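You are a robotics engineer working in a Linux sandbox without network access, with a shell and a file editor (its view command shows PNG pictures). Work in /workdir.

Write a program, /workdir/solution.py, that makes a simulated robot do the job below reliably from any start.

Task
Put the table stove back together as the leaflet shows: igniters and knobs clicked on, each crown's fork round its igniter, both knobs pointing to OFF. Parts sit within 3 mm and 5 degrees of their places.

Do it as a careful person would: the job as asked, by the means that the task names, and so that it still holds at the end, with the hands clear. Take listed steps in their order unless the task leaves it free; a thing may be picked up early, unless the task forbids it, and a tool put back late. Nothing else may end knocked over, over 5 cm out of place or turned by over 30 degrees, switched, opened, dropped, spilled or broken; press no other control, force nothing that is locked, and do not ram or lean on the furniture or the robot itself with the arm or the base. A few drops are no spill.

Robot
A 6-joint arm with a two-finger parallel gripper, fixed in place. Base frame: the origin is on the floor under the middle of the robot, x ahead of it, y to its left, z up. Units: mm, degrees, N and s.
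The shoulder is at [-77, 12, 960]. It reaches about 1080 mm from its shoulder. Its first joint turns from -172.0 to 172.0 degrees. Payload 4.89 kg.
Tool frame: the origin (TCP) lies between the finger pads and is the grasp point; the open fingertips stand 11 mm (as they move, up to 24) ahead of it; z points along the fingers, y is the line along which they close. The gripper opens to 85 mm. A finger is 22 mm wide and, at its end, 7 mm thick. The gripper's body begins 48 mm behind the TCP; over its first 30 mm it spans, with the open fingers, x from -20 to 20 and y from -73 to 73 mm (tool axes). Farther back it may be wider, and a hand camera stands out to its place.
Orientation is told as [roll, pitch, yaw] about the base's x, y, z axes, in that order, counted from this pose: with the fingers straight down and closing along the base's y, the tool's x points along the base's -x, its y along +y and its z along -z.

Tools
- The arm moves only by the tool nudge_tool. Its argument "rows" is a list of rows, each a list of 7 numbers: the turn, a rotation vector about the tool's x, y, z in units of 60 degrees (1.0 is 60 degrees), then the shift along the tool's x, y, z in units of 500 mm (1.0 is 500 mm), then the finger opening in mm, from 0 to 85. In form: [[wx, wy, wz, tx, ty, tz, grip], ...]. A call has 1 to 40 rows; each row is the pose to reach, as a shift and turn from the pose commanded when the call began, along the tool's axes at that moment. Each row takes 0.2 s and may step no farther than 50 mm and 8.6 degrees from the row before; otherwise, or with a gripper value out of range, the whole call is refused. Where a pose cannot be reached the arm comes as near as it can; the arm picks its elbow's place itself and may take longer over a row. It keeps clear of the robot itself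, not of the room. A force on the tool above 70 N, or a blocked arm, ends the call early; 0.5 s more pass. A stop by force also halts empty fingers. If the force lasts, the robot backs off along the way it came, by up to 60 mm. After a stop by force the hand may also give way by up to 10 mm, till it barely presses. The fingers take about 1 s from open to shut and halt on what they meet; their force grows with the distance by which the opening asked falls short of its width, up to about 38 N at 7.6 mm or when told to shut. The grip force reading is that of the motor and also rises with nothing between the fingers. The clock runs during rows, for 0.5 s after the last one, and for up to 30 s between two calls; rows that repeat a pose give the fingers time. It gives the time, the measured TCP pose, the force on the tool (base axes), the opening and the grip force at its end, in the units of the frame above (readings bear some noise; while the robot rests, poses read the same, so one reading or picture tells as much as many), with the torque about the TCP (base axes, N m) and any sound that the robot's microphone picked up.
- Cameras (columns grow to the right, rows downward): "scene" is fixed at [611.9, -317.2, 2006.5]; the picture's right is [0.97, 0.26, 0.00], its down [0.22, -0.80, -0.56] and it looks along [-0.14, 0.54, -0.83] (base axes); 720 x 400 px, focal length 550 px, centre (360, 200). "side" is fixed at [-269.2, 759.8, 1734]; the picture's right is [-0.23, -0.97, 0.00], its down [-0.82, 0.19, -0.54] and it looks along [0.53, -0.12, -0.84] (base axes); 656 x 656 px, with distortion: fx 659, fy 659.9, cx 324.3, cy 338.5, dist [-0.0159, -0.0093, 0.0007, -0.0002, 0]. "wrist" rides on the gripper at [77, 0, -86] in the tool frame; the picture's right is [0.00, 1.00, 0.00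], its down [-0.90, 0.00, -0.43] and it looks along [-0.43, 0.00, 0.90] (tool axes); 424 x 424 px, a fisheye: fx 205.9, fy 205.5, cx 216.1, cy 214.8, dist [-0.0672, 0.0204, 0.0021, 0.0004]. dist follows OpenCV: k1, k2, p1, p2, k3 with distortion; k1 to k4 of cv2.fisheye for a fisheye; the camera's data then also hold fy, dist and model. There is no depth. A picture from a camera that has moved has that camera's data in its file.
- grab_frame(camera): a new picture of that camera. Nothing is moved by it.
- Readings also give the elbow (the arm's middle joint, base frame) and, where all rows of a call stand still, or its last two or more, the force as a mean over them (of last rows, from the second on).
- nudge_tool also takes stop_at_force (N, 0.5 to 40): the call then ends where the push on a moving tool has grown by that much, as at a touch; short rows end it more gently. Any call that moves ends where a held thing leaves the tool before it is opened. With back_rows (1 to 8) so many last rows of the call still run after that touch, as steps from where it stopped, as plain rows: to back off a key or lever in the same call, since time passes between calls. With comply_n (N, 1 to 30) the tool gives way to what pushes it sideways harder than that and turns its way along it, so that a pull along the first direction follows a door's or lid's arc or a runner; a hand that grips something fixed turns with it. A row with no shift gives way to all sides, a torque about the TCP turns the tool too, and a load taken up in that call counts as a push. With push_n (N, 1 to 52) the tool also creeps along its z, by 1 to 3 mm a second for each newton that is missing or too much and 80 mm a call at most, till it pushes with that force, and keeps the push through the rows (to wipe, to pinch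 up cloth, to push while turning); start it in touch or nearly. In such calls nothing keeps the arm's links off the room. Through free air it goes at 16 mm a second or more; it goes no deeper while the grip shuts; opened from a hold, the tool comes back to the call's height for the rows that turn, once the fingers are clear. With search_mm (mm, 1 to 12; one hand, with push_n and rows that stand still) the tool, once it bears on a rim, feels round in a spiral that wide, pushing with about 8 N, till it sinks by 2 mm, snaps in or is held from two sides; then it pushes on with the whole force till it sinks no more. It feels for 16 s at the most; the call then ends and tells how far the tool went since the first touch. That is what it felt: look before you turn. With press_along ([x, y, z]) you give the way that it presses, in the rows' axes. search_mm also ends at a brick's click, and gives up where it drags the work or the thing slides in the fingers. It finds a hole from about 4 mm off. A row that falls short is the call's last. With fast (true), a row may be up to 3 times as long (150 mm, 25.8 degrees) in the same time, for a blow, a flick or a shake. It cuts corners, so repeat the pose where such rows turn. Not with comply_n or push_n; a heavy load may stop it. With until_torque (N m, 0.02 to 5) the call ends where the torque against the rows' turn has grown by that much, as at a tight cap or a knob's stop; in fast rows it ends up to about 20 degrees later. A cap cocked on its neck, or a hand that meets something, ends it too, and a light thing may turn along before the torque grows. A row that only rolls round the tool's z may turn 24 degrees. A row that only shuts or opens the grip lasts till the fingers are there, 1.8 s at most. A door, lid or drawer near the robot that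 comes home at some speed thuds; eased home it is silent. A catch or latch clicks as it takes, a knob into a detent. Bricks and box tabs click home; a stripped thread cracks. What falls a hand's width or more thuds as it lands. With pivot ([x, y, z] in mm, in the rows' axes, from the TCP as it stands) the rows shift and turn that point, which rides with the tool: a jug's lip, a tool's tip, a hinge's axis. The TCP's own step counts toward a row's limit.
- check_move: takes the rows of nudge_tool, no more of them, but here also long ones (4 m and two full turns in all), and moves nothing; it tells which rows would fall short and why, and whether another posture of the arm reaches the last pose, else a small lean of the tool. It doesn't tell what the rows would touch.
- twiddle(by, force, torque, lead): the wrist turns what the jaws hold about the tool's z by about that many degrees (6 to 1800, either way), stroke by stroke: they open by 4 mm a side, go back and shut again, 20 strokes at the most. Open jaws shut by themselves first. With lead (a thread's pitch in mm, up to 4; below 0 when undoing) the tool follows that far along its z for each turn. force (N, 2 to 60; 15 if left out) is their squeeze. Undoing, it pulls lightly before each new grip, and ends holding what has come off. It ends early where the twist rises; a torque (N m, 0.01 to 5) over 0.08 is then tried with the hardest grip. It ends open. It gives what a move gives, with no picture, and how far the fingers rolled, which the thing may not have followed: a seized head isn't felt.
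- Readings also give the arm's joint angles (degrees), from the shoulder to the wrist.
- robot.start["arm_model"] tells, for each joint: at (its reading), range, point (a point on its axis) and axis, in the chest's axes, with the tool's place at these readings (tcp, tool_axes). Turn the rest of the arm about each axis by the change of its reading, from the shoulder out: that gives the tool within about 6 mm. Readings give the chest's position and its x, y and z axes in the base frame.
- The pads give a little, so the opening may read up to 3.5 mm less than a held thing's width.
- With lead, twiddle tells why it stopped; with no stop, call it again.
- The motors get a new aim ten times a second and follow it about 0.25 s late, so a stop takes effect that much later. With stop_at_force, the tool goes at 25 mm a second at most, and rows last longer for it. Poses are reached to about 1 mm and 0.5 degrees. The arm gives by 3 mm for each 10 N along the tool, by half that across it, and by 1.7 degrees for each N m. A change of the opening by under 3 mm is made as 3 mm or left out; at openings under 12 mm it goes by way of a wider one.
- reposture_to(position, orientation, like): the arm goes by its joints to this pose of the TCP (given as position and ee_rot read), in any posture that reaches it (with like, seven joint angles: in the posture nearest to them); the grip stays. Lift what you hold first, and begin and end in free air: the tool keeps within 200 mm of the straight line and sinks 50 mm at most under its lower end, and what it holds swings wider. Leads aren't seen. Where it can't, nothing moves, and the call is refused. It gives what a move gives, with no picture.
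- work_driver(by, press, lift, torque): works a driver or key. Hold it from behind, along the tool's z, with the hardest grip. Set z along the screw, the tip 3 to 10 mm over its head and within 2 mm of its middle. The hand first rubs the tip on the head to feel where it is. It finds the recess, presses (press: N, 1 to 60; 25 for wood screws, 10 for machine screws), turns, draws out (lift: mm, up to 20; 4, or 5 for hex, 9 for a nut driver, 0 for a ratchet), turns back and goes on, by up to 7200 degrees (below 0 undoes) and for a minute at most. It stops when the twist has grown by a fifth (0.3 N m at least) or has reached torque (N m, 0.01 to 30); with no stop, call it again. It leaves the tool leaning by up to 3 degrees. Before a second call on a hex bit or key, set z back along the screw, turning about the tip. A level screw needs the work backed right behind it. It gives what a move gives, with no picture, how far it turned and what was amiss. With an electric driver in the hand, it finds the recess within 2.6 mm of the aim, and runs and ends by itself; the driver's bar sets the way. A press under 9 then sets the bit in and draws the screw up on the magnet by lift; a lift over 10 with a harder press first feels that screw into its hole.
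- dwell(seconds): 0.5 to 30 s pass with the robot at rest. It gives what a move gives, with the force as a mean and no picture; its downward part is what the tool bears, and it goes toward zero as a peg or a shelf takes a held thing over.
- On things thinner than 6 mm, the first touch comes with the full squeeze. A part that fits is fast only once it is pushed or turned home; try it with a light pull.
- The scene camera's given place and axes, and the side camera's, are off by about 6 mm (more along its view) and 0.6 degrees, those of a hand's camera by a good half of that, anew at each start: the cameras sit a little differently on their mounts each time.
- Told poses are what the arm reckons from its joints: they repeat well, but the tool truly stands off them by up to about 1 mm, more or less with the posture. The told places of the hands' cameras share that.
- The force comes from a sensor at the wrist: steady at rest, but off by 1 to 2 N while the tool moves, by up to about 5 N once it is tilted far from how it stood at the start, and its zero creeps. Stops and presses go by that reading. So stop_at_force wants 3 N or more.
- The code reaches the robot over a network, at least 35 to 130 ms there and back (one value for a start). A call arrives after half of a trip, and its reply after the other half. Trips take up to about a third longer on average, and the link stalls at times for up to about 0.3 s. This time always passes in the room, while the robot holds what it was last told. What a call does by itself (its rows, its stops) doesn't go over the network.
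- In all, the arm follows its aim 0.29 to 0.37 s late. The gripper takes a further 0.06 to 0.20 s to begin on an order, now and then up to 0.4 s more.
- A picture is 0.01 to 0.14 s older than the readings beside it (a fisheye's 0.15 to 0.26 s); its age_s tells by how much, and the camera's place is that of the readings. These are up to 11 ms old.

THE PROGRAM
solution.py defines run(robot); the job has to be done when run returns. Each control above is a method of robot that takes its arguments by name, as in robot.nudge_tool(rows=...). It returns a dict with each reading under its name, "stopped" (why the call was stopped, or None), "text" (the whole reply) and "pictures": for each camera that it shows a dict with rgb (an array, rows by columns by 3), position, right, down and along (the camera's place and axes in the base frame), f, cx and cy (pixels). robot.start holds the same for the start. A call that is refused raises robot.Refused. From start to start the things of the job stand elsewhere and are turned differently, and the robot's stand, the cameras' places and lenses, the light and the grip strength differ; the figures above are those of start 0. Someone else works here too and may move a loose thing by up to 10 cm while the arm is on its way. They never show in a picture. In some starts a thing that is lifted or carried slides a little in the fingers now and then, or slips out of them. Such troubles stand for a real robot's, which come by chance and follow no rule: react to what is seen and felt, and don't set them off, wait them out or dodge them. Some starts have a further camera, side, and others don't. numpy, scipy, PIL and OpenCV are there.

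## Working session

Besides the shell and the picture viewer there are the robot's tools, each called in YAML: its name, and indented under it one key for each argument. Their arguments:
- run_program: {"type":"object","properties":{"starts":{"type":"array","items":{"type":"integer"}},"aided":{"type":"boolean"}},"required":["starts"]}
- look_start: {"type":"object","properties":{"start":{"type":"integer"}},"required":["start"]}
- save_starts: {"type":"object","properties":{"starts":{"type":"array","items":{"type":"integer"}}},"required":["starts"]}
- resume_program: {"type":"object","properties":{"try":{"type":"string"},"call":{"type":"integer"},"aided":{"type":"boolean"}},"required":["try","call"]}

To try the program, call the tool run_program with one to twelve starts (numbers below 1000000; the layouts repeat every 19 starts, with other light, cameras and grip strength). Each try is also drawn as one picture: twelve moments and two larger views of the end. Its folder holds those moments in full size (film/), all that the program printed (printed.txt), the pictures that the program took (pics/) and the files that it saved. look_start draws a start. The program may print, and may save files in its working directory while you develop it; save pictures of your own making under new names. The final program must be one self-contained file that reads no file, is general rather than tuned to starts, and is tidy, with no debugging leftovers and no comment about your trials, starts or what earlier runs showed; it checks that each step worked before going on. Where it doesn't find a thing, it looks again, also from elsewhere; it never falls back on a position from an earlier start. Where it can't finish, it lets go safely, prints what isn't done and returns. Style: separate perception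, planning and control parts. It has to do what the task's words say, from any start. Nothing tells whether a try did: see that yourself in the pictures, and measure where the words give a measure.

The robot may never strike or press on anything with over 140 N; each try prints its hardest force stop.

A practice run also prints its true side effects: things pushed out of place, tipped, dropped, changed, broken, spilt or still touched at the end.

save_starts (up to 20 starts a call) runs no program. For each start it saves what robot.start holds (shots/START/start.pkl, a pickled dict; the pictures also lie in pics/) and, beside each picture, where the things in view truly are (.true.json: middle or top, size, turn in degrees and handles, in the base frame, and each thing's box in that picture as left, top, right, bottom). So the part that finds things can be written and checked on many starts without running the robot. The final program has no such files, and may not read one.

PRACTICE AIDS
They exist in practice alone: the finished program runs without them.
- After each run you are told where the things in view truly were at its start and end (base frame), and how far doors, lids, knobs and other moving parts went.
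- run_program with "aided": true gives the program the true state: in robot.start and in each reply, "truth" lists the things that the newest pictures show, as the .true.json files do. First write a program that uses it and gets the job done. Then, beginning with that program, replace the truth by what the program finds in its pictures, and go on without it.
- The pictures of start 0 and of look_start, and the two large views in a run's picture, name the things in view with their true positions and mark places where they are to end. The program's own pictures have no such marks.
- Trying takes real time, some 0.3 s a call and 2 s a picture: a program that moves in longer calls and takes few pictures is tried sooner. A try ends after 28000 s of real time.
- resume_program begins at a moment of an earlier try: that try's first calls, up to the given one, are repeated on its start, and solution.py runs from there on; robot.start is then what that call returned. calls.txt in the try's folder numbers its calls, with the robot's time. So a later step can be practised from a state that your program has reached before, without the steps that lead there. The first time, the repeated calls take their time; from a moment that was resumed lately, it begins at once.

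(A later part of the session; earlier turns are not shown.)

View /workdir/tmp/a.png

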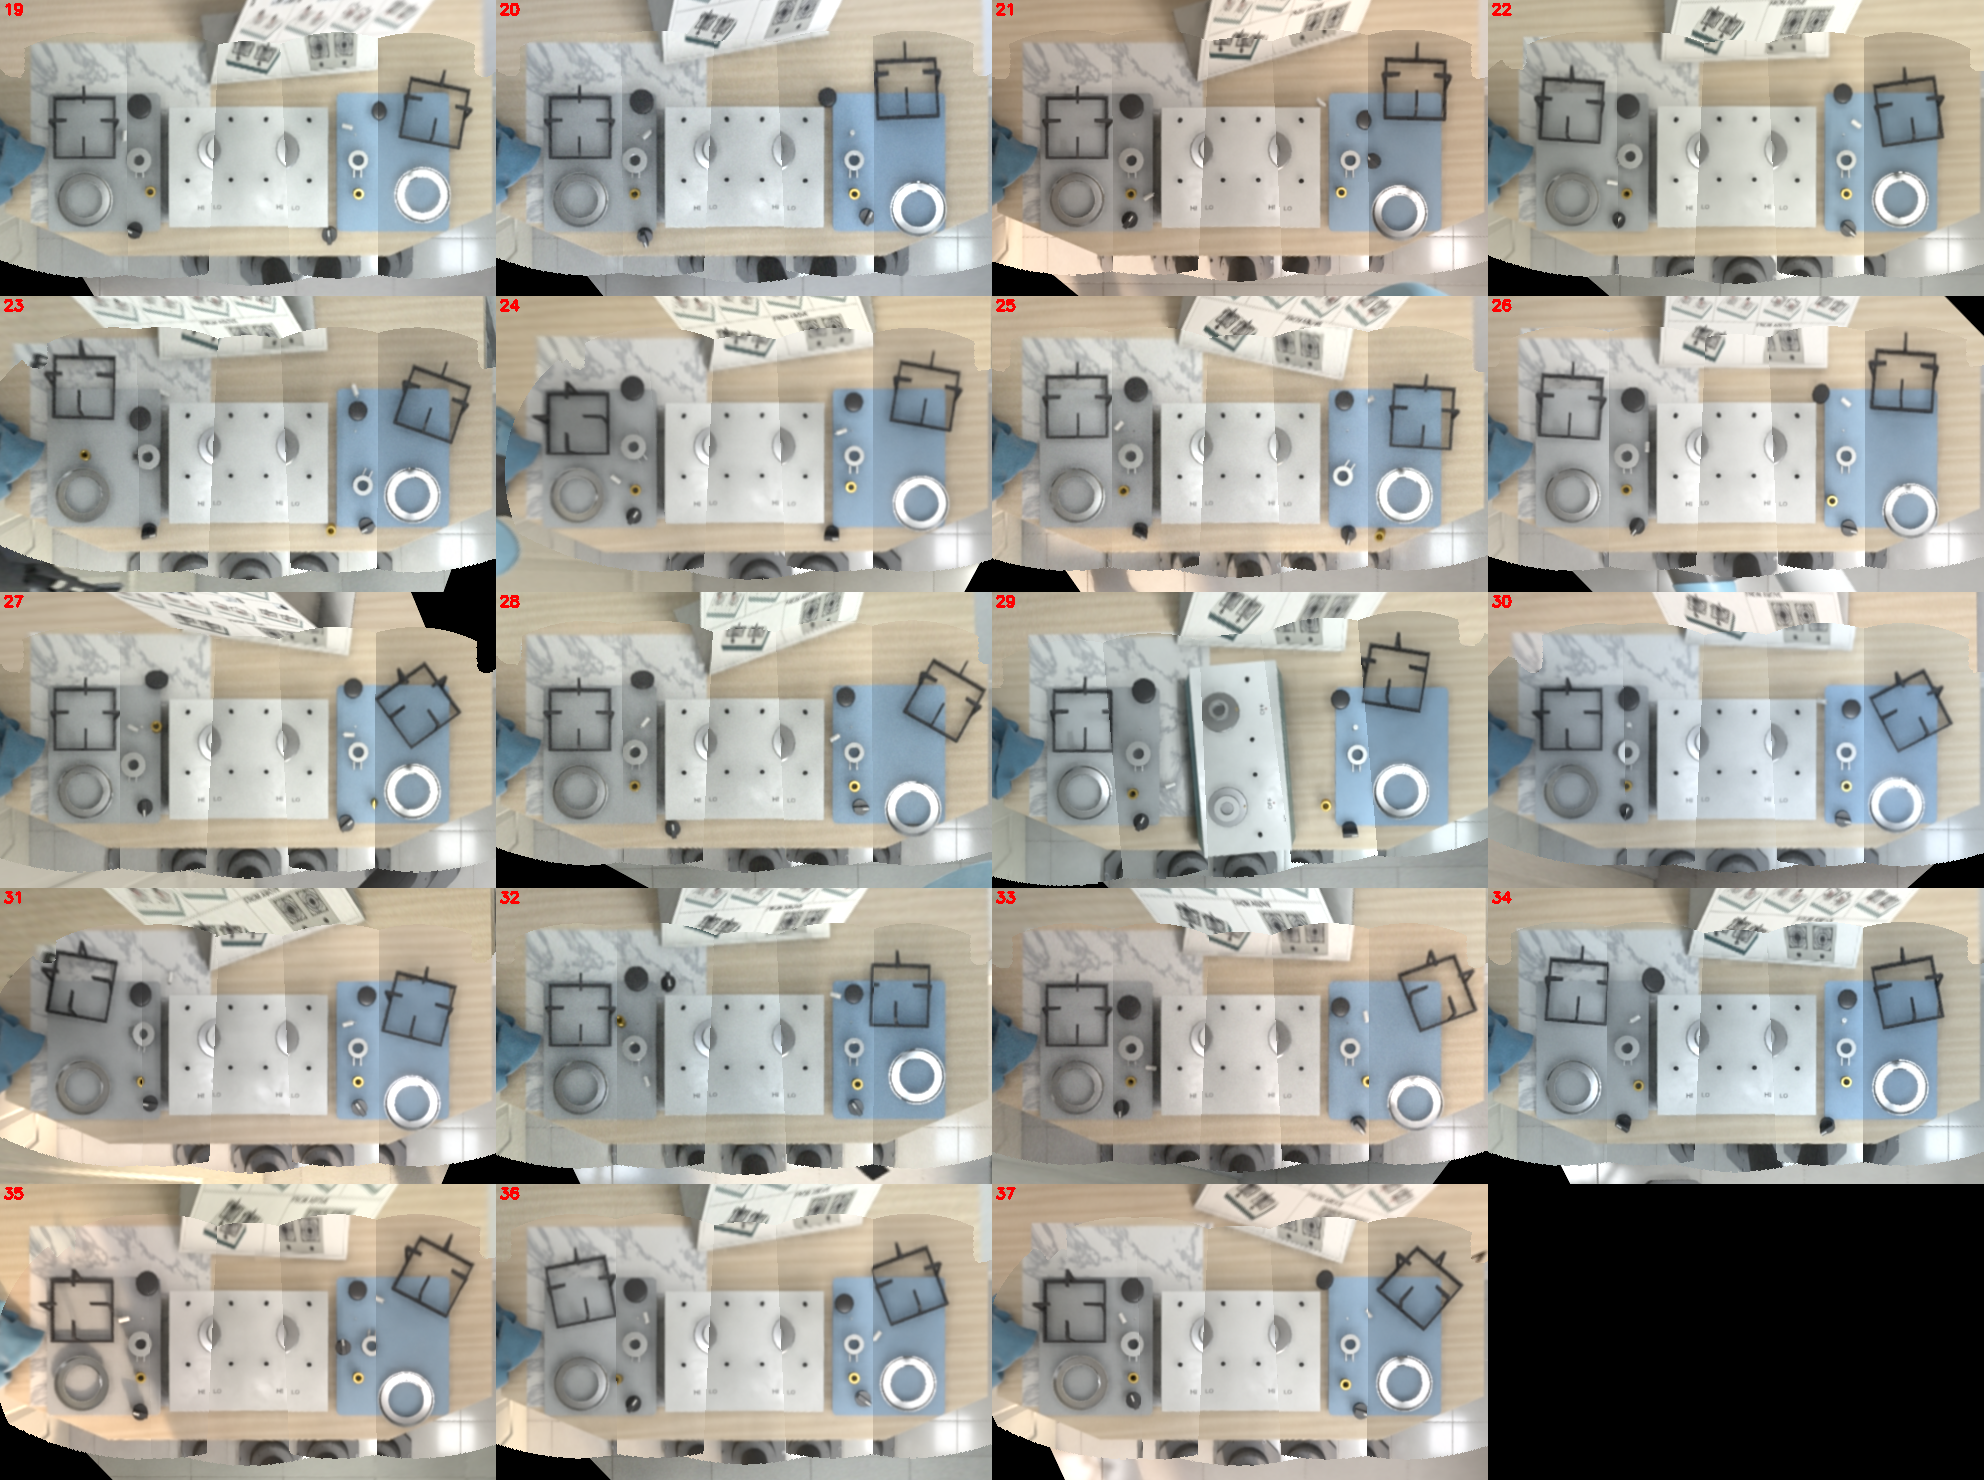

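```bash
cd /workdir; ls; ls src dev runs; cat src/00_head.py src/10_geometry.py src/20_models.py
```

```text
dev
pics
runs
shots
solution.py
src
start0
tmp
dev:
base.py
base2.py
c1.py
c2.py
c3.py
cal.pkl
core0.py
e1.py
e2.py
e3.py
e4.py
e5.py
e6.py
e7.py
e8.py
leaf.py
lib.py
m1.npy
m1.py
m2.py
m3.py
m4.py
m5.py
rows.pkl
t1.py
t2.py
t3.py
t4.py
t5.py
t6.py
v8.py
viz.py

runs:
002_start0
003_start0
004_start0
005_start0
006_start0
007_start0
008_start0
009_start0
010_start0
011_start19
011_start20
011_start21
011_start22
012_start23
012_start24
012_start25
012_start26
012_start27
012_start28
012_start29
012_start30
013_start31
013_start32
013_start33
013_start34
013_start35
013_start36
013_start37

src:
00_head.py
10_geometry.py
20_models.py
30_vision.py
35_search.py
50_arm.py
"""Reassembles a two-burner table stove as its leaflet shows."""

from collections import namedtuple
from functools import lru_cache
from itertools import combinations, product

import cv2
import numpy as np
from scipy.spatial.transform import Rotation

# ======================================================================================
# Geometry
# ======================================================================================

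UP = np.array([0.0, 0.0, 1.0])


def unit(v):
    v = np.asarray(v, float)
    return v / (np.linalg.norm(v, axis=-1, keepdims=True) + 1e-12)


def wrap(angle, period=360.0):
    return (angle + period / 2) % period - period / 2


def heading(v):
    return float(np.degrees(np.arctan2(v[1], v[0])))


def angle_between(a, b):
    return float(np.degrees(np.arccos(np.clip(unit(a) @ unit(b), -1, 1))))


def shift(x=0.0, y=0.0, z=0.0):
    pose = np.eye(4)
    pose[:3, 3] = x, y, z
    return pose


def turn(x=0.0, y=0.0, z=0.0):
    """The pose turned by a rotation vector in degrees."""
    pose = np.eye(4)
    pose[:3, :3] = cv2.Rodrigues(np.radians([x, y, z]).astype(float))[0]
    return pose


def twist(step):
    """A pose from three shifts and a rotation vector."""
    return shift(*step[:3]) @ turn(*step[3:])


def untwist(pose):
    return np.r_[pose[:3, 3], Rotation.from_matrix(pose[:3, :3]).as_rotvec(degrees=True)]


def inverse(pose):
    result = np.eye(4)
    result[:3, :3] = pose[:3, :3].T
    result[:3, 3] = -pose[:3, :3].T @ pose[:3, 3]
    return result


def apply(pose, points):
    return np.asarray(points, float) @ pose[:3, :3].T + pose[:3, 3]


def frame(origin, z, x):
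    """The pose at origin with the given z axis, and its x axis as near to x as can be."""
    z = unit(z)
    y = unit(np.cross(z, x))
    pose = shift(*origin)
    pose[:3, :3] = np.column_stack([np.cross(y, z), y, z])
    return pose


def blend(a, b, share):
    return a @ twist(untwist(inverse(a) @ b) * share)


def gap(a, b):
    """Distance and angle between two poses."""
    step = untwist(inverse(a) @ b)
    return float(np.linalg.norm(step[:3])), float(np.linalg.norm(step[3:]))


def slab_span(origins, directions, low, high):
    """Where rays enter and leave the space between low and high, axis by axis."""
    directions = np.where(np.abs(directions) < 1e-9, 1e-9, directions)
    a, b = (low - origins) / directions, (high - origins) / directions
    return np.minimum(a, b), np.maximum(a, b)


def circle_span(origins, directions, radius):
    """Where rays enter and leave an endless cylinder round the z axis."""
    a = np.sum(directions[:, :2] ** 2, 1) + 1e-12
    b = np.sum(origins[:, :2] * directions[:, :2], 1)
    square = b * b - a * (np.sum(origins[:, :2] ** 2, 1) - radius ** 2)
    root = np.sqrt(np.maximum(square, 0))
    return (np.where(square > 0, (-b - root) / a, np.inf),
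            np.where(square > 0, (-b + root) / a, np.inf))


def circle(radius, z, spacing):
    """Points on a level circle and its direction at each."""
    angles = np.linspace(0, 2 * np.pi, max(12, int(2 * np.pi * radius / spacing)), endpoint=False)
    c, s = np.cos(angles), np.sin(angles)
    return np.column_stack([radius * c, radius * s, z + 0 * c]), np.column_stack([-s, c, 0 * c])


def segment(a, b, spacing):
    """Points on a line, clear of its ends, and its direction at each."""
    a, b = np.asarray(a, float), np.asarray(b, float)
    count = max(1, int(np.linalg.norm(b - a) / spacing))
    shares = (np.arange(count) + 1.0) / (count + 1)
    return a + shares[:, None] * (b - a), np.tile(unit(b - a), (count, 1))


class Round:
    """An upright cylinder, with or without a bore."""

    def __init__(self, radius, low, high, bore=0.0, at=(0.0, 0.0), shade=None, spacing=None):
        self.radius, self.low, self.high, self.bore = radius, low, high, bore
        self.pose, self.shade, self.spacing = shift(*at), shade, spacing

    def edges(self, eye, spacing):
        lines = [circle(self.radius, self.high, spacing)]
        if self.bore:
            lines.append(circle(self.bore, self.high, spacing))
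        if self.high > self.low:
            lines.append(circle(self.radius, self.low, spacing))
            if self.bore:
                lines.append(circle(self.bore, self.low, spacing))
            distance = np.hypot(*eye[:2])
            if distance > 1.5 * self.radius:
                for side in (-1, 1):
                    angle = np.arctan2(eye[1], eye[0]) + side * np.arccos(self.radius / distance)
                    x, y = self.radius * np.cos(angle), self.radius * np.sin(angle)
                    lines.append(segment([x, y, self.low], [x, y, self.high], spacing))
        return lines

    def core(self):
        radius = (self.radius + self.bore) / 2
        heights = [self.high] if self.bore else np.linspace(self.low, self.high, 5)[1:4]
        return np.vstack([circle(radius, z, radius)[0] for z in heights])

    def blocks(self, origins, directions):
        start, end = slab_span(origins[:, 2], directions[:, 2], self.low, self.high)
        enter, leave = circle_span(origins, directions, self.radius)
        start, end = np.maximum(np.maximum(start, enter), 0), np.minimum(end, leave)
        if not self.bore:
            return end >= start
        enter, leave = circle_span(origins, directions, self.bore)
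        return (np.minimum(end, enter) >= start) | (end >= np.maximum(start, leave))

    def distance(self, points):
        radial = np.hypot(points[:, 0], points[:, 1])
        sideways = radial - self.radius
        if self.bore:
            sideways = np.maximum(sideways, self.bore - radial)
        excess = np.column_stack([sideways, np.maximum(self.low - points[:, 2], points[:, 2] - self.high)])
        return np.linalg.norm(np.maximum(excess, 0), axis=1) + np.minimum(excess.max(1), 0)


class Block:
    """A box between two corners."""

    def __init__(self, low, high, pose=np.eye(4), shade=None, spacing=None):
        self.low, self.high = np.minimum(low, high).astype(float), np.maximum(low, high).astype(float)
        self.pose, self.shade, self.spacing = pose, shade, spacing

    def edges(self, eye, spacing):
        return self.lines(spacing)

    @lru_cache(maxsize=None)
    def lines(self, spacing):
        corners = list(product(*zip(self.low, self.high)))
        return [segment(a, b, spacing) for a, b in combinations(sorted(set(corners)), 2)
                if sum(p != q for p, q in zip(a, b)) == 1]

    def core(self):
        shares = np.linspace(0.15, 0.85, 5)[:, None]
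        longest = np.arange(3) == np.argmax(self.high - self.low)
        return self.low + (self.high - self.low) * np.where(longest, shares, 0.5)

    def blocks(self, origins, directions):
        start, end = slab_span(origins, directions, self.low, self.high)
        return end.min(1) >= np.maximum(start.max(1), 0)

    def distance(self, points):
        excess = np.maximum(self.low - points, points - self.high)
        return np.linalg.norm(np.maximum(excess, 0), axis=1) + np.minimum(excess.max(1), 0)


def blocked(solids, origins, directions):
    """Which rays meet one of the solids."""
    result = np.zeros(len(origins), bool)
    for solid in solids:
        back = inverse(solid.pose)
        result |= solid.blocks(apply(back, origins), directions @ back[:3, :3].T)
    return result


def distance_to(solids, points):
    return np.min([solid.distance(apply(inverse(solid.pose), points)) for solid in solids], 0)



# ======================================================================================
# Models (mm). A part's origin is the middle of its underside, its z points up when fitted.
# The stove's origin is the middle of its top, its x points to the small burner, its y to the back.
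# ======================================================================================

BLACK, WHITE, BRASS, METAL = "black", "white", "brass", "metal"

STOVE_HALF = np.array([202.0, 127.0])
STOVE_HEIGHT = 60.0
USUAL_STOVE_TOP = 800.0
MAT_HEIGHT = 8.0
BURNER_Y, PIN_Y, SPINDLE_Y = 35.0, -1.0, -88.0
Burner = namedtuple("Burner", "name x cup_radius crown_radius")
BURNERS = (Burner("large", -100.0, 26.0, 29.0), Burner("small", 100.0, 20.0, 23.0))


def stove_solids():
    solids = [Block([*-STOVE_HALF, -STOVE_HEIGHT], [*STOVE_HALF, 0], spacing=12)]
    for burner in BURNERS:
        x = burner.x
        solids += [Round(42.3, 0, 3, at=(x, BURNER_Y), spacing=8),
                   Round(burner.cup_radius, 5, 16.5, bore=12.4, at=(x, BURNER_Y), spacing=5),
                   Round(2, 5, 12.3, at=(x, PIN_Y), shade=BRASS),
                   Round(2.9, 0, 11, at=(x, SPINDLE_Y), shade=BRASS),
                   Round(2, 0, 0, at=(x, SPINDLE_Y + 25))]
        solids += [Round(4.7, 0, 6, at=(x + dx, BURNER_Y + dy), shade=BLACK)
                   for dx, dy in product((-63.2, 63.2), repeat=2)]
    return solids


def tip_length(opening):
    """How far the fingertips stand ahead of the TCP."""
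    return np.sqrt(57.0 ** 2 - ((opening - 11) / 2) ** 2) - 32.5


@lru_cache(maxsize=None)
def hand_solids(opening):
    """The gripper and its camera in the tool frame."""
    tip, half = tip_length(opening), opening / 2
    solids = [Block([-62, -45, -220], [45, 45, -66]),
              Block([45, -22, -130], [100, 22, -76]),
              Block([-20, -45 - half * 0.66, -80], [20, 45 + half * 0.66, -48])]
    for side in (-1, 1):
        solids += [Block([-11, side * half, tip - 38], [11, side * (half + 7), tip]),
                   Block([-8, side * half, tip - 38], [8, side * (half + 13), tip - 8]),
                   Block([-14, side * (half + 2), tip - 70], [14, side * (half + 30), tip - 30])]
    return solids


def crown_solids(radius):
    fork = [Block([side * 6.5, 3 - radius, 3], [side * 10.4, -41, 7], shade=METAL) for side in (-1, 1)]
    return [Round(radius, 0, 20.7, bore=13, shade=METAL)] + fork


def cap_solids(radius):
    return [Round(radius, 8, 15.4, shade=BLACK), Round(11, 0, 8, shade=BLACK)]


def support_solids():
    bars = [([-75, -75, 0], [75, -69, 8]), ([-3, -75, 8], [3, -69, 52]), ([-3, -71, 49], [3, -36, 57.5])]
    return [Block(low, high, turn(z=angle), shade=BLACK, spacing=5)
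            for angle in (0, 90, 180, 270) for low, high in bars]


# A way to lie on a level surface: the pose above it, the height of the edges by which the thing
# is first spotted from above, and the turns at which those edges are tried.
Rest = namedtuple("Rest", "pose face turns")


def standing(face, turns=(0,)):
    return Rest(np.eye(4), face, turns)


def lying(radius, length):
    return Rest(shift(-length / 2, 0, radius) @ turn(y=90), radius, range(0, 180, 15))


class Model:
    """A rigid thing; symmetry is the turn about z after which it is the same, 0 if it is round."""

    def __init__(self, name, solids, shade, rests, symmetry=0):
        self.name, self.solids, self.shade, self.rests, self.symmetry = name, solids, shade, rests, symmetry
        self.hull = np.vstack([apply(solid.pose, line[0]) for solid in solids for line in solid.edges(UP, 6)])
        self.height = self.hull[:, 2].max()
        self.radius = np.hypot(self.hull[:, 0], self.hull[:, 1]).max()

    def middle(self, pose):
        return apply(pose, [0, 0, self.height / 2])


STOVE = Model("stove", stove_solids(), None, [standing(3, range(0, 360, 3))], symmetry=360)
IGNITER = Model("igniter", [Round(5.5, 0, 25, shade=WHITE)], WHITE, [standing(25), lying(5.5, 25)])
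RING = Model("drip ring", [Round(65.3, 12, 12), Round(44, 8, 8), Round(58, 0, 0, bore=46, shade=METAL, spacing=np.inf)],
             METAL, [standing(10)])
TUBE = Model("mixer tube", [Round(12, 0, 26, bore=7, shade=BRASS)], BRASS, [standing(26), lying(12, 26)])
CROWNS = [Model(f"{burner.name} crown", crown_solids(burner.crown_radius), METAL, [standing(20.7)], symmetry=360)
          for burner in BURNERS]
CAPS = [Model(f"{burner.name} cap", cap_solids(burner.crown_radius), BLACK, [standing(12)]) for burner in BURNERS]
SUPPORT = Model("pan support", support_solids(), BLACK, [standing(4, range(0, 90, 3))], symmetry=90)
KNOB = Model("knob", [Round(19, 0, 12, shade=BLACK), Block([-5.8, -17.3, 12], [5.8, 17.3, 27], shade=BLACK),
                      Block([-1.7, 2.8, 27], [1.7, 17, 27.3], shade=WHITE)], BLACK, [standing(8)], symmetry=360)
```

```bash
cd /workdir; cat src/30_vision.py src/35_search.py src/50_arm.py
```

```text
# ======================================================================================
# Perception: pictures, and fitting models to their edges
# ======================================================================================

NOMINAL_MOUNT = frame([77, 0, -86], [-0.431, 0, 0.902], [0, 1, 0])

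Edges = namedtuple("Edges", "points tangents sides shades")
Fit = namedtuple("Fit", "pose support closure")


def sample(image, pixels):
    pixels = (pixels if pixels.ndim > 2 else pixels[None]).astype(np.float32)
    return cv2.remap(image, pixels[..., 0], pixels[..., 1], cv2.INTER_LINEAR)


def yellowness(colours):
    return (colours[..., 0] + colours[..., 1] - 2 * colours[..., 2]) / (colours.sum(-1) + 20)


class View:
    """A picture with its lens and its place; tool and opening are given for the hand's camera."""

    def __init__(self, picture, tool=None, opening=None, mount=NOMINAL_MOUNT):
        self.focal = np.array([picture["f"], picture.get("fy", picture["f"])])
        self.centre = np.array([picture["cx"], picture["cy"]])
        self.fisheye = picture.get("model") == "fisheye"
        self.dist = np.asarray(picture.get("dist", np.zeros(5)), float)
        self.tool = tool
        self.pose = frame(picture["position"], picture["along"], picture["right"]) if tool is None else tool @ mount
        self.image = cv2.GaussianBlur(np.asarray(picture["rgb"], np.float32), (0, 0), 0.7)
        self.slopes = [cv2.Sobel(self.image, cv2.CV_32F, 1 - axis, axis, scale=1 / 8) for axis in (0, 1)]
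        self.clear = self.clear_area(opening)
        steepness = np.sqrt((self.slopes[0] ** 2 + self.slopes[1] ** 2).mean(2))
        self.grain = max(float(np.median(steepness[self.clear > 0])), 0.4)

    @property
    def eye(self):
        return self.pose[:3, 3]

    def pixels(self, points, pose=None):
        local = apply(inverse(self.pose if pose is None else pose), points)
        radial = np.hypot(local[..., 0], local[..., 1]) + 1e-9
        angle, k = np.arctan2(radial, local[..., 2]), self.dist
        if self.fisheye:
            radius = angle * np.polyval([*k[3::-1], 1], angle ** 2)
        else:
            radius = np.tan(np.minimum(angle, 1.1))
            radius = radius * np.polyval([k[4], k[1], k[0], 1], np.minimum(radius, 1) ** 2)
        return local[..., :2] * (radius / radial)[..., None] * self.focal + self.centre

    def clear_area(self, opening):
        """One where the picture shows the room, nought at its border and on the gripper."""
        rows, columns = np.indices(self.image.shape[:2])
        clear = np.zeros(rows.shape, np.float32)
        clear[4:-4, 4:-4] = 1
        if self.fisheye:
            clear[np.hypot(columns - self.centre[0], rows - self.centre[1]) > self.focal[0]] = 0
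        if self.tool is not None:
            for solid in hand_solids(round(opening))[2:]:
                points = np.vstack([line[0] for line in solid.lines(3)])
                outline = cv2.convexHull(np.round(self.pixels(apply(self.tool, points))).astype(np.int32))
                cv2.fillConvexPoly(clear, outline, 0)
        return cv2.erode(clear, np.ones((5, 5)))

    def shows(self, points):
        return sample(self.clear, self.pixels(points))[0] > 0.99


def edges_from(eye, solids, spacing):
    """The edge points of the solids that can be seen from the eye.

    sides tells on which side of an outline the thing lies (1 or -1); it is 0 on inner edges.
    """
    points, tangents, shades = [], [], []
    for solid in solids:
        for line in solid.edges(apply(inverse(solid.pose), eye), solid.spacing or spacing):
            points.append(apply(solid.pose, line[0]))
            tangents.append(line[1] @ solid.pose[:3, :3].T)
            shades += [solid.shade] * len(line[0])
    points, tangents, shades = np.vstack(points), np.vstack(tangents), np.array(shades)
    sight = unit(eye - points)
    across = np.cross(tangents, sight)
    step = 0.4 * unit(across)
    hidden = [blocked(solids, points + side * step + 1.5 * sight, sight) for side in (1, -1)]
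    solid = [blocked(solids, points + side * step - 200 * sight, sight) for side in (1, -1)]
    sides = solid[0].astype(int) - solid[1]
    seen = ~(hidden[0] & hidden[1]) & (np.linalg.norm(across, axis=1) > 0.25)
    return Edges(points[seen], tangents[seen], sides[seen], shades[seen])


def visible_edges(model, pose, view, covers=()):
    """The model's edges worth seeking in a view; covers are (model, pose) of things in the way."""
    eye = apply(inverse(pose), view.eye)
    edges = edges_from(eye, model.solids, max(1.5, np.linalg.norm(eye) / 100))
    world = apply(pose, edges.points)
    keep = view.shows(world)
    if model.shade == BLACK:
        keep &= (edges.sides != 0) | (edges.shades == WHITE)
    sight = unit(view.eye - world)
    for cover, cover_pose in covers:
        back = inverse(cover_pose)
        for side in (-2, 2):
            beside = world + side * unit(np.cross(edges.tangents @ pose[:3, :3].T, sight)) + 3 * sight
            keep &= ~blocked(cover.solids, apply(back, beside), sight @ back[:3, :3].T)
    return Edges(*(field[keep] for field in edges))


def seek_edges(edges, pose, view, reach):
    """For each edge point the best step in the picture within reach (px): place, normal, weight."""
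    pixels = view.pixels(apply(pose, edges.points))
    along = unit(view.pixels(apply(pose, edges.points + 0.1 * edges.tangents)) - pixels)
    normals = along[:, ::-1] * [-1, 1]
    offsets = np.arange(-reach - 0.5, reach + 0.51, 0.5)
    places = pixels[:, None] + offsets[None, :, None] * normals[:, None]
    gx, gy = (sample(slope, places) for slope in view.slopes)
    across = gx * normals[:, None, :1] + gy * normals[:, None, 1:]
    energy, total = (across ** 2).mean(2), (gx ** 2 + gy ** 2).mean(2)
    strength = np.sqrt(energy) / view.grain
    quality = strength * (energy / (total + 1e-9)) ** 2
    dark_side = np.where(edges.shades == BLACK, edges.sides, 0)[:, None]
    quality = quality * (dark_side * across.sum(2) <= 0)
    inner = strength[:, 1:-1]
    merit = ((inner >= strength[:, :-2]) & (inner > strength[:, 2:])) * quality[:, 1:-1]
    merit = merit / (merit + 6) * np.exp(-0.5 * (offsets[1:-1] / reach) ** 2)
    rows, best = np.arange(len(pixels)), merit.argmax(1) + 1
    before, peak, after = (strength[rows, best + step] for step in (-1, 0, 1))
    offset = offsets[best] + 0.25 * np.clip((before - after) / (before - 2 * peak + after - 1e-9), -1, 1)
    weight = (merit.max(1) > 0) * quality[rows, best] ** 2 / (quality[rows, best] ** 2 + 9)
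    return pixels + offset[:, None] * normals, normals, weight


def fit(model, guess, views, spread, reaches=(5, 3, 2, 1.5), covers=(), mount_spread=None):
    """Moves the model from the guess till its edges lie on those of the views.

    spread: how far the guess may be off along and about the model's axes (mm, degrees).
    With mount_spread the place of the camera on the hand is fitted too, and the views are moved.
    The support tells for each view what share of the edges is found (nan if none is in view).
    """
    spreads = np.r_[spread, mount_spread if mount_spread is not None else []]
    places = [view.pose for view in views]
    state = np.zeros(len(spreads))

    def poses(values):
        return guess @ twist(values[:6]), twist(values[6:]) if len(values) > 6 else np.eye(4)

    def misses(values):
        pose, moved = poses(values)
        return np.concatenate([((views[i].pixels(apply(pose, seen[i].points), places[i] @ moved) - at) * normal).sum(1)
                               for i, (at, normal, _) in found.items()])

    for index, reach in enumerate(reaches):
        pose, moved = poses(state)
        if index % 2 == 0:
            seen = [visible_edges(model, pose, view, covers) for view in views]
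        found = {i: seek_edges(edges, pose, views[i], reach) for i, edges in enumerate(seen) if len(edges.points) > 7}
        if not found:
            return Fit(pose, np.full(len(views), np.nan), 0.0)
        miss = misses(state)
        slopes = np.column_stack([misses(state + 0.01 * axis) - miss for axis in np.eye(len(state))]) / 0.01
        trust = np.concatenate([weight for _, _, weight in found.values()])
        step = np.zeros(len(state))
        for softness in np.array([1.2, 0.8, 0.6, 0.5, 0.5]) * reach:
            weights = trust / (1 + ((miss + slopes @ step) / softness) ** 2) ** 2
            normal = slopes.T @ (slopes * weights[:, None]) + np.diag(spreads ** -2.0)
            step = -np.linalg.solve(normal, slopes.T @ (weights * miss) + state / spreads ** 2)
        state = state + step
        for view, place in zip(views, places):
            view.pose = place @ poses(state)[1]
    agreement = trust / (1 + (misses(state) / 0.9) ** 4)
    support = np.full(len(views), np.nan)
    counts = np.cumsum([len(seen[i].points) for i in found])
    support[list(found)] = [share.mean() for share in np.split(agreement, counts[:-1])]
    offsets = np.vstack([at - at.mean(0) for at, _, _ in found.values()])
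    normals = np.vstack([normal for _, normal, _ in found.values()])
    outward = normals * np.sign(np.sum(normals * offsets, 1))[:, None]
    outward = np.vstack([np.cross(seen[i].tangents, unit(apply(inverse(pose), views[i].eye) - seen[i].points)) for i in found])
    points = np.vstack([seen[i].points for i in found]) - [0, 0, model.height / 2]
    outward = unit(outward * np.sign(np.sum(outward * points, 1))[:, None]) @ pose[:3, :3].T
    along = heading(pose[:3, 2]) if abs(pose[2, 2]) < 0.7 else heading(pose[:3, 0])
    sector = np.round((np.degrees(np.arctan2(outward[:, 1], outward[:, 0])) - along) / 90).astype(int) % 4
    closure = min(agreement[sector == k].mean() for k in set(sector))
    return Fit(poses(state)[0], support, closure)

# ======================================================================================
# Perception: finding things
# ======================================================================================

Sighting = namedtuple("Sighting", "model pose score")


@lru_cache(maxsize=None)
def outline_from_above(model, index):
    """Points and inward normals of the edges by which a resting thing is spotted."""
    rest = model.rests[index]
    edges = edges_from(apply(inverse(rest.pose), 3000 * UP), model.solids, 1.5)
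    points, tangents = apply(rest.pose, edges.points), edges.tangents @ rest.pose[:3, :3].T
    keep = (np.abs(points[:, 2] - rest.face) < 7) & (np.abs(tangents[:, 2]) < 0.9)
    if model.shade in (BLACK, WHITE, BRASS):
        keep &= edges.sides != 0
    normals = unit(np.cross(tangents, UP)) * np.where(edges.sides < 0, -1, 1)[:, None]
    return points[keep], normals[keep]


class Overhead:
    """A view laid out flat at one height, to spot outlines in."""

    def __init__(self, view, centre, radius, level, cell):
        self.eye, self.level, self.cell = view.eye, level, cell
        self.corner = np.asarray(centre[:2]) - radius
        x, y = np.meshgrid(*(corner + np.arange(0, 2 * radius, cell) for corner in self.corner))
        pixels = view.pixels(np.dstack([x, y, level + 0 * x]))
        image, clear = sample(view.image, pixels), sample(view.clear, pixels) > 0.99
        clear = cv2.erode(clear.astype(np.float32), np.ones((3, 3)))
        colours, yellow = self.slope(np.log(image + 15)), self.slope(yellowness(image))
        grey = colours.mean(2)
        fields = {BLACK: -grey / np.hypot(abs(grey), 0.06), WHITE: grey / np.hypot(abs(grey), 0.015),
                  BRASS: yellow / np.hypot(abs(yellow), 0.04),
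                  None: (colours ** 2).mean(2) / ((abs(colours) ** 2).mean(2) + 0.02 ** 2)}
        self.fields = {shade: cv2.GaussianBlur(self.planes(field * clear), (0, 0), 0.6) for shade, field in fields.items()}

    @staticmethod
    def slope(image):
        return cv2.Sobel(image, cv2.CV_32F, 1, 0, scale=1 / 8) + 1j * cv2.Sobel(image, cv2.CV_32F, 0, 1, scale=1 / 8)

    @staticmethod
    def planes(field):
        return np.dstack([field.real, field.imag]).astype(np.float32)

    def matches(self, model, index, count, signed=True, free=None):
        """The poses at which a rest of the model suits the edges best."""
        rest, signed = model.rests[index], signed and model.shade in self.fields and model.shade is not None
        field = self.fields[model.shade if signed else None]
        points, normals = outline_from_above(model, index)
        scale = 1 / (1 - rest.face / (self.eye[2] - self.level))
        half = int(np.hypot(*points[:, :2].T).max() * scale / self.cell) + 2
        field = cv2.copyMakeBorder(field, half, half, half, half, cv2.BORDER_CONSTANT)
        scores = []
        for angle in rest.turns:
            spin = np.exp(1j * np.radians(angle))
            places = (points[:, 0] + 1j * points[:, 1]) * spin * scale / self.cell + half * (1 + 1j)
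            template = np.zeros((2 * half + 1,) * 2, complex)
            np.add.at(template, (np.round(places.imag).astype(int), np.round(places.real).astype(int)),
                      ((normals[:, 0] + 1j * normals[:, 1]) * spin) ** (1 if signed else 2) / len(points))
            scores.append(cv2.matchTemplate(field, self.planes(template), cv2.TM_CCORR))
        best, turns = np.max(scores, 0), np.argmax(scores, 0)
        found = []
        for _ in range(count):
            _, score, _, (column, row) = cv2.minMaxLoc(best)
            if score < 0.2:
                break
            cv2.circle(best, (column, row), max(4, half // 2), 0, -1)
            place = self.eye[:2] + (self.corner + self.cell * np.array([column, row]) - self.eye[:2]) / scale
            found.append((score, shift(*place, self.level) @ turn(z=rest.turns[turns[row, column]]) @ rest.pose))
        return found


def shade_contrast(model, pose, view):
    """The colours on a thing and round it."""
    core = np.vstack([apply(solid.pose, solid.core()) for solid in model.solids if solid.shade == model.shade])
    core = apply(pose, core)
    edges = visible_edges(model, pose, view)
    world = apply(pose, edges.points)
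    sight = unit(view.eye - world)
    outward = -edges.sides[:, None] * unit(np.cross(edges.tangents @ pose[:3, :3].T, sight))
    around = (world + outward * np.linalg.norm(view.eye - pose[:3, 3]) / 70)[edges.sides != 0]
    core = core[view.shows(core)]
    if not len(core) or not len(around):
        return None
    return sample(view.image, view.pixels(core))[0], sample(view.image, view.pixels(around))[0]

# ======================================================================================
# Control
# ======================================================================================

FINGERS_DOWN = np.diag([-1.0, 1.0, -1.0, 1.0])


def pose_of(reading):
    pose = shift(*reading["position"])
    pose[:3, :3] = Rotation.from_euler("xyz", reading["ee_rot"], degrees=True).as_matrix()
    return pose @ FINGERS_DOWN


def upright_hand(position, yaw):
    """Fingers straight down, with the camera on the side that faces away from yaw."""
    return shift(*position) @ turn(z=yaw) @ FINGERS_DOWN


def raised(pose, height):
    return shift(z=height) @ pose


def wrist_turn(pose):
    """How far the hand is turned from having its camera toward the robot."""
    return wrap(heading(pose[:3, 1]) - 90 - heading(pose[:3, 3]))


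def waypoints(start, end, step, turn_step=8.0):
    """Poses on the straight way to end; the wrist turns the way that keeps it off its stop."""
    yaws = [heading(pose[:3, 3]) + wrist_turn(pose) for pose in (start, end)]
    leans = [turn(z=-yaw) @ shift(*-pose[:3, 3]) @ pose for yaw, pose in zip(yaws, (start, end))]
    angle = abs(yaws[1] - yaws[0]) + gap(*leans)[1]
    way = end[:3, 3] - start[:3, 3]
    count = int(np.ceil(max(np.linalg.norm(way) / step, angle / turn_step, 1)))
    return [shift(*(start[:3, 3] + share * way)) @ turn(z=yaws[0] + share * (yaws[1] - yaws[0]))
            @ blend(*leans, share) for share in np.arange(1, count + 1) / count]
```

```bash
cd /workdir; cat dev/lib.py; cat dev/e8.py; cat dev/t2.py
```

```text
import glob, json, pickle, sys, time, os, re
for f in sorted(glob.glob('/workdir/src/*.py')): exec(compile(open(f).read(),f,'exec'))
np.set_printoptions(precision=2,suppress=True,linewidth=220)
def grid(ims,n):
    ims=list(ims)
    while len(ims)%n: ims.append(ims[0]*0)
    return np.vstack([np.hstack(ims[i:i+n]) for i in range(0,len(ims),n)])
def save(n,rgb): cv2.imwrite('/workdir/tmp/'+n,np.ascontiguousarray(rgb[...,::-1]) if rgb.ndim==3 else rgb)
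def norm(f,g=.75): return (np.clip(f/np.percentile(f,99.5),0,1)**g*255).astype(np.uint8).copy()
def recs(s): return pickle.load(open(glob.glob(f'/workdir/runs/*_start{s}/recs.pkl')[0],'rb'))
def rview(r,mount=NOMINAL_MOUNT):
    p=r['pictures']['wrist']; T=frame(p['position'],p['along'],p['right'])@inverse(NOMINAL_MOUNT)
    w=85
    if isinstance(r['tag'],tuple): t=r['tag'][1]; w=min(85,int(min(t['size'][:2])+16)) if t['size'][0]<100 else 36
    return View(p,T,w,mount)
def overlay(view,model,pose,size=300,w=None,covers=(),text=''):
    e=visible_edges(model,pose,view,covers); uv=view.pixels(apply(pose,e.points)); al=view.pixels(apply(pose,model.hull))
    c=(al.min(0)+al.max(0))/2; w=w or max(np.ptp(al,axis=0))+20; k=size/w
    M=np.array([[k,0,size/2-k*c[0]],[0,k,size/2-k*c[1]]]); im=norm(cv2.warpAffine(view.image,M,(size,size),flags=cv2.INTER_CUBIC)+1e-3)
    for p in uv: cv2.circle(im,tuple(np.round((M[:,:2]@p+M[:,2])*16).astype(int)),13,(255,0,0),-1,cv2.LINE_AA,4)
    cv2.putText(im,text,(3,14),0,.45,(255,255,0),1,cv2.LINE_AA)
    return im
def truth_stove(R):
    st=[t for t in R[0]['truth'] if t['name']=='table stove'][0]; return shift(*st['centre'][:2],800)@turn(z=st['yaw'])

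import pickle
def run(robot):
    aim=[pose_of(robot.start)]; recs=[]
    def go(T,g,rest=2):
        ps=waypoints(aim[0],T,45)+[T]*rest
        for i in range(0,len(ps),20):
            rows=[]
            for p in ps[i:i+20]:
                u=untwist(inverse(aim[0])@p); rows.append([float(x) for x in [*u[3:]/60,*u[:3]/500,g]])
            r=robot.nudge_tool(rows=rows)
            if r['stopped'] or 'out of reach' in r['text']: aim[0]=pose_of(r); return
            aim[0]=ps[i:i+20][-1]
    def pic(tag):
        r=robot.grab_frame(camera='wrist'); r['tag']=tag; recs.append(r); return r
    recs.append(dict(robot.start,tag='start'))
    st=[t for t in robot.start['truth'] if t['name']=='table stove'][0]
    S=shift(*st['centre'][:2],800)@turn(z=st['yaw']); c=S[:3,3]; az=heading(c)
    go(shift(z=max(0,1040-aim[0][2,3]))@aim[0],85,0)
    yaw=min([st['yaw']+90*k for k in range(-3,4)],key=lambda y:abs(y-az))
    G=shift(*c)@turn(z=yaw)
    go(upright_hand(apply(G,[50,0,240]),yaw),85); pic('stove')
    for p,dy,lean in [((20,0,130),0,0),((-10,-50,80),70,0),((-10,50,80),-70,0),((0,-70,70),0,25),((0,70,70),0,-25),((20,0,60),0,0)]:
        go(upright_hand(apply(G,p),yaw+dy)@turn(x=lean),85); pic('cal')
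    go(upright_hand(apply(G,[20,0,230]),yaw),85,0)
    for y in (-220,-420,220,420):
        go(upright_hand(apply(G,[60,y,230]),yaw),85); pic('survey')
    things=[]
    for r in recs:
        for t in r['truth']:
            if 'board' not in t['name'] and 'table' not in t['name'] and not any(u['name']==t['name'] and np.linalg.norm(np.subtract(u['centre'],t['centre']))<20 for u in things): things.append(t)
    rng=np.random.default_rng(int(abs(robot.start['position'][0])*10))
    things.sort(key=lambda t:rng.random()-(t['name']=='igniter')*.7-(3<t['tilt']<85)*.6-('crown' in t['name'])*.2)
    for t in sorted(things[:5],key=lambda t:-heading(t['centre'])):
        p=np.array(t['centre']); p[2]=t['foot_top_z'][1]; y=heading(p)+rng.uniform(-60,60)
        T=upright_hand(p+[0,0,14],y); w=min(85,int(min(t['size'][:2])+16)) if t['size'][0]<100 else 36
        go(raised(aim[0],max(0,900-aim[0][2,3])),w,0); go(raised(T@shift(y=50),900-T[2,3]),w,0)
        go(raised(T@shift(y=50),90),w); pic(('A',t)); go(raised(T@shift(y=-50),90),w); pic(('B',t)); go(raised(T,22),w); pic(('C',t))
    go(raised(aim[0],100),85,0)
    pickle.dump(recs,open('recs.pkl','wb'))
exec(open('lib.py').read())
cal=pickle.load(open('cal.pkl','rb'))
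NAMES={'igniter':IGNITER,'drip ring':RING,'mixer tube':TUBE,'large burner crown':CROWNS[0],'small burner crown':CROWNS[1],'large burner cap':CAPS[0],'small burner cap':CAPS[1],'pan support':SUPPORT,'stove knob':KNOB}
def things(R):
    out=[]
    for r in R[:12]:
        for t in r['truth']:
            if t['name'] in NAMES and not any(u['name']==t['name'] and np.linalg.norm(np.subtract(u['centre'],t['centre']))<20 for u in out): out.append(t)
    return out
if __name__=='__main__':
  stats={}
  for s in range(19,38):
    R=recs(s); m,S=cal[s]; V=[rview(r,m) for r in [R[1]]+R[8:12]]; T=things(R); t0=time.time()
    O=[Overhead(v,v.eye,340,744,2.) for v in V]
    for name,M in NAMES.items():
        c=sorted([(sc,i,M.middle(p)) for o in O for i in range(len(M.rests)) for sc,p in o.matches(M,i,4)],key=lambda x:-x[0])
        u=[]
        for x in c:
            if not any(np.linalg.norm(x[2][:2]-y[2][:2])<10 and x[1]==y[1] for y in u): u.append(x)
        for t in T:
            if t['name']!=name: continue
            ri=int(t['tilt']>45); uu=[x for x in u if x[1]==ri]
            k=[i for i,x in enumerate(uu) if np.linalg.norm(x[2][:2]-t['centre'][:2])<12]
            stats.setdefault((name,ri),[]).append((k[0],round(uu[k[0]][0],2)) if k else (99,s))
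  print(time.time()-t0)
  for k,v in stats.items(): print(k,len(v),'worst ranks',sorted(v)[::-1][:7],'low',sorted(x[1] for x in v)[:5])
```

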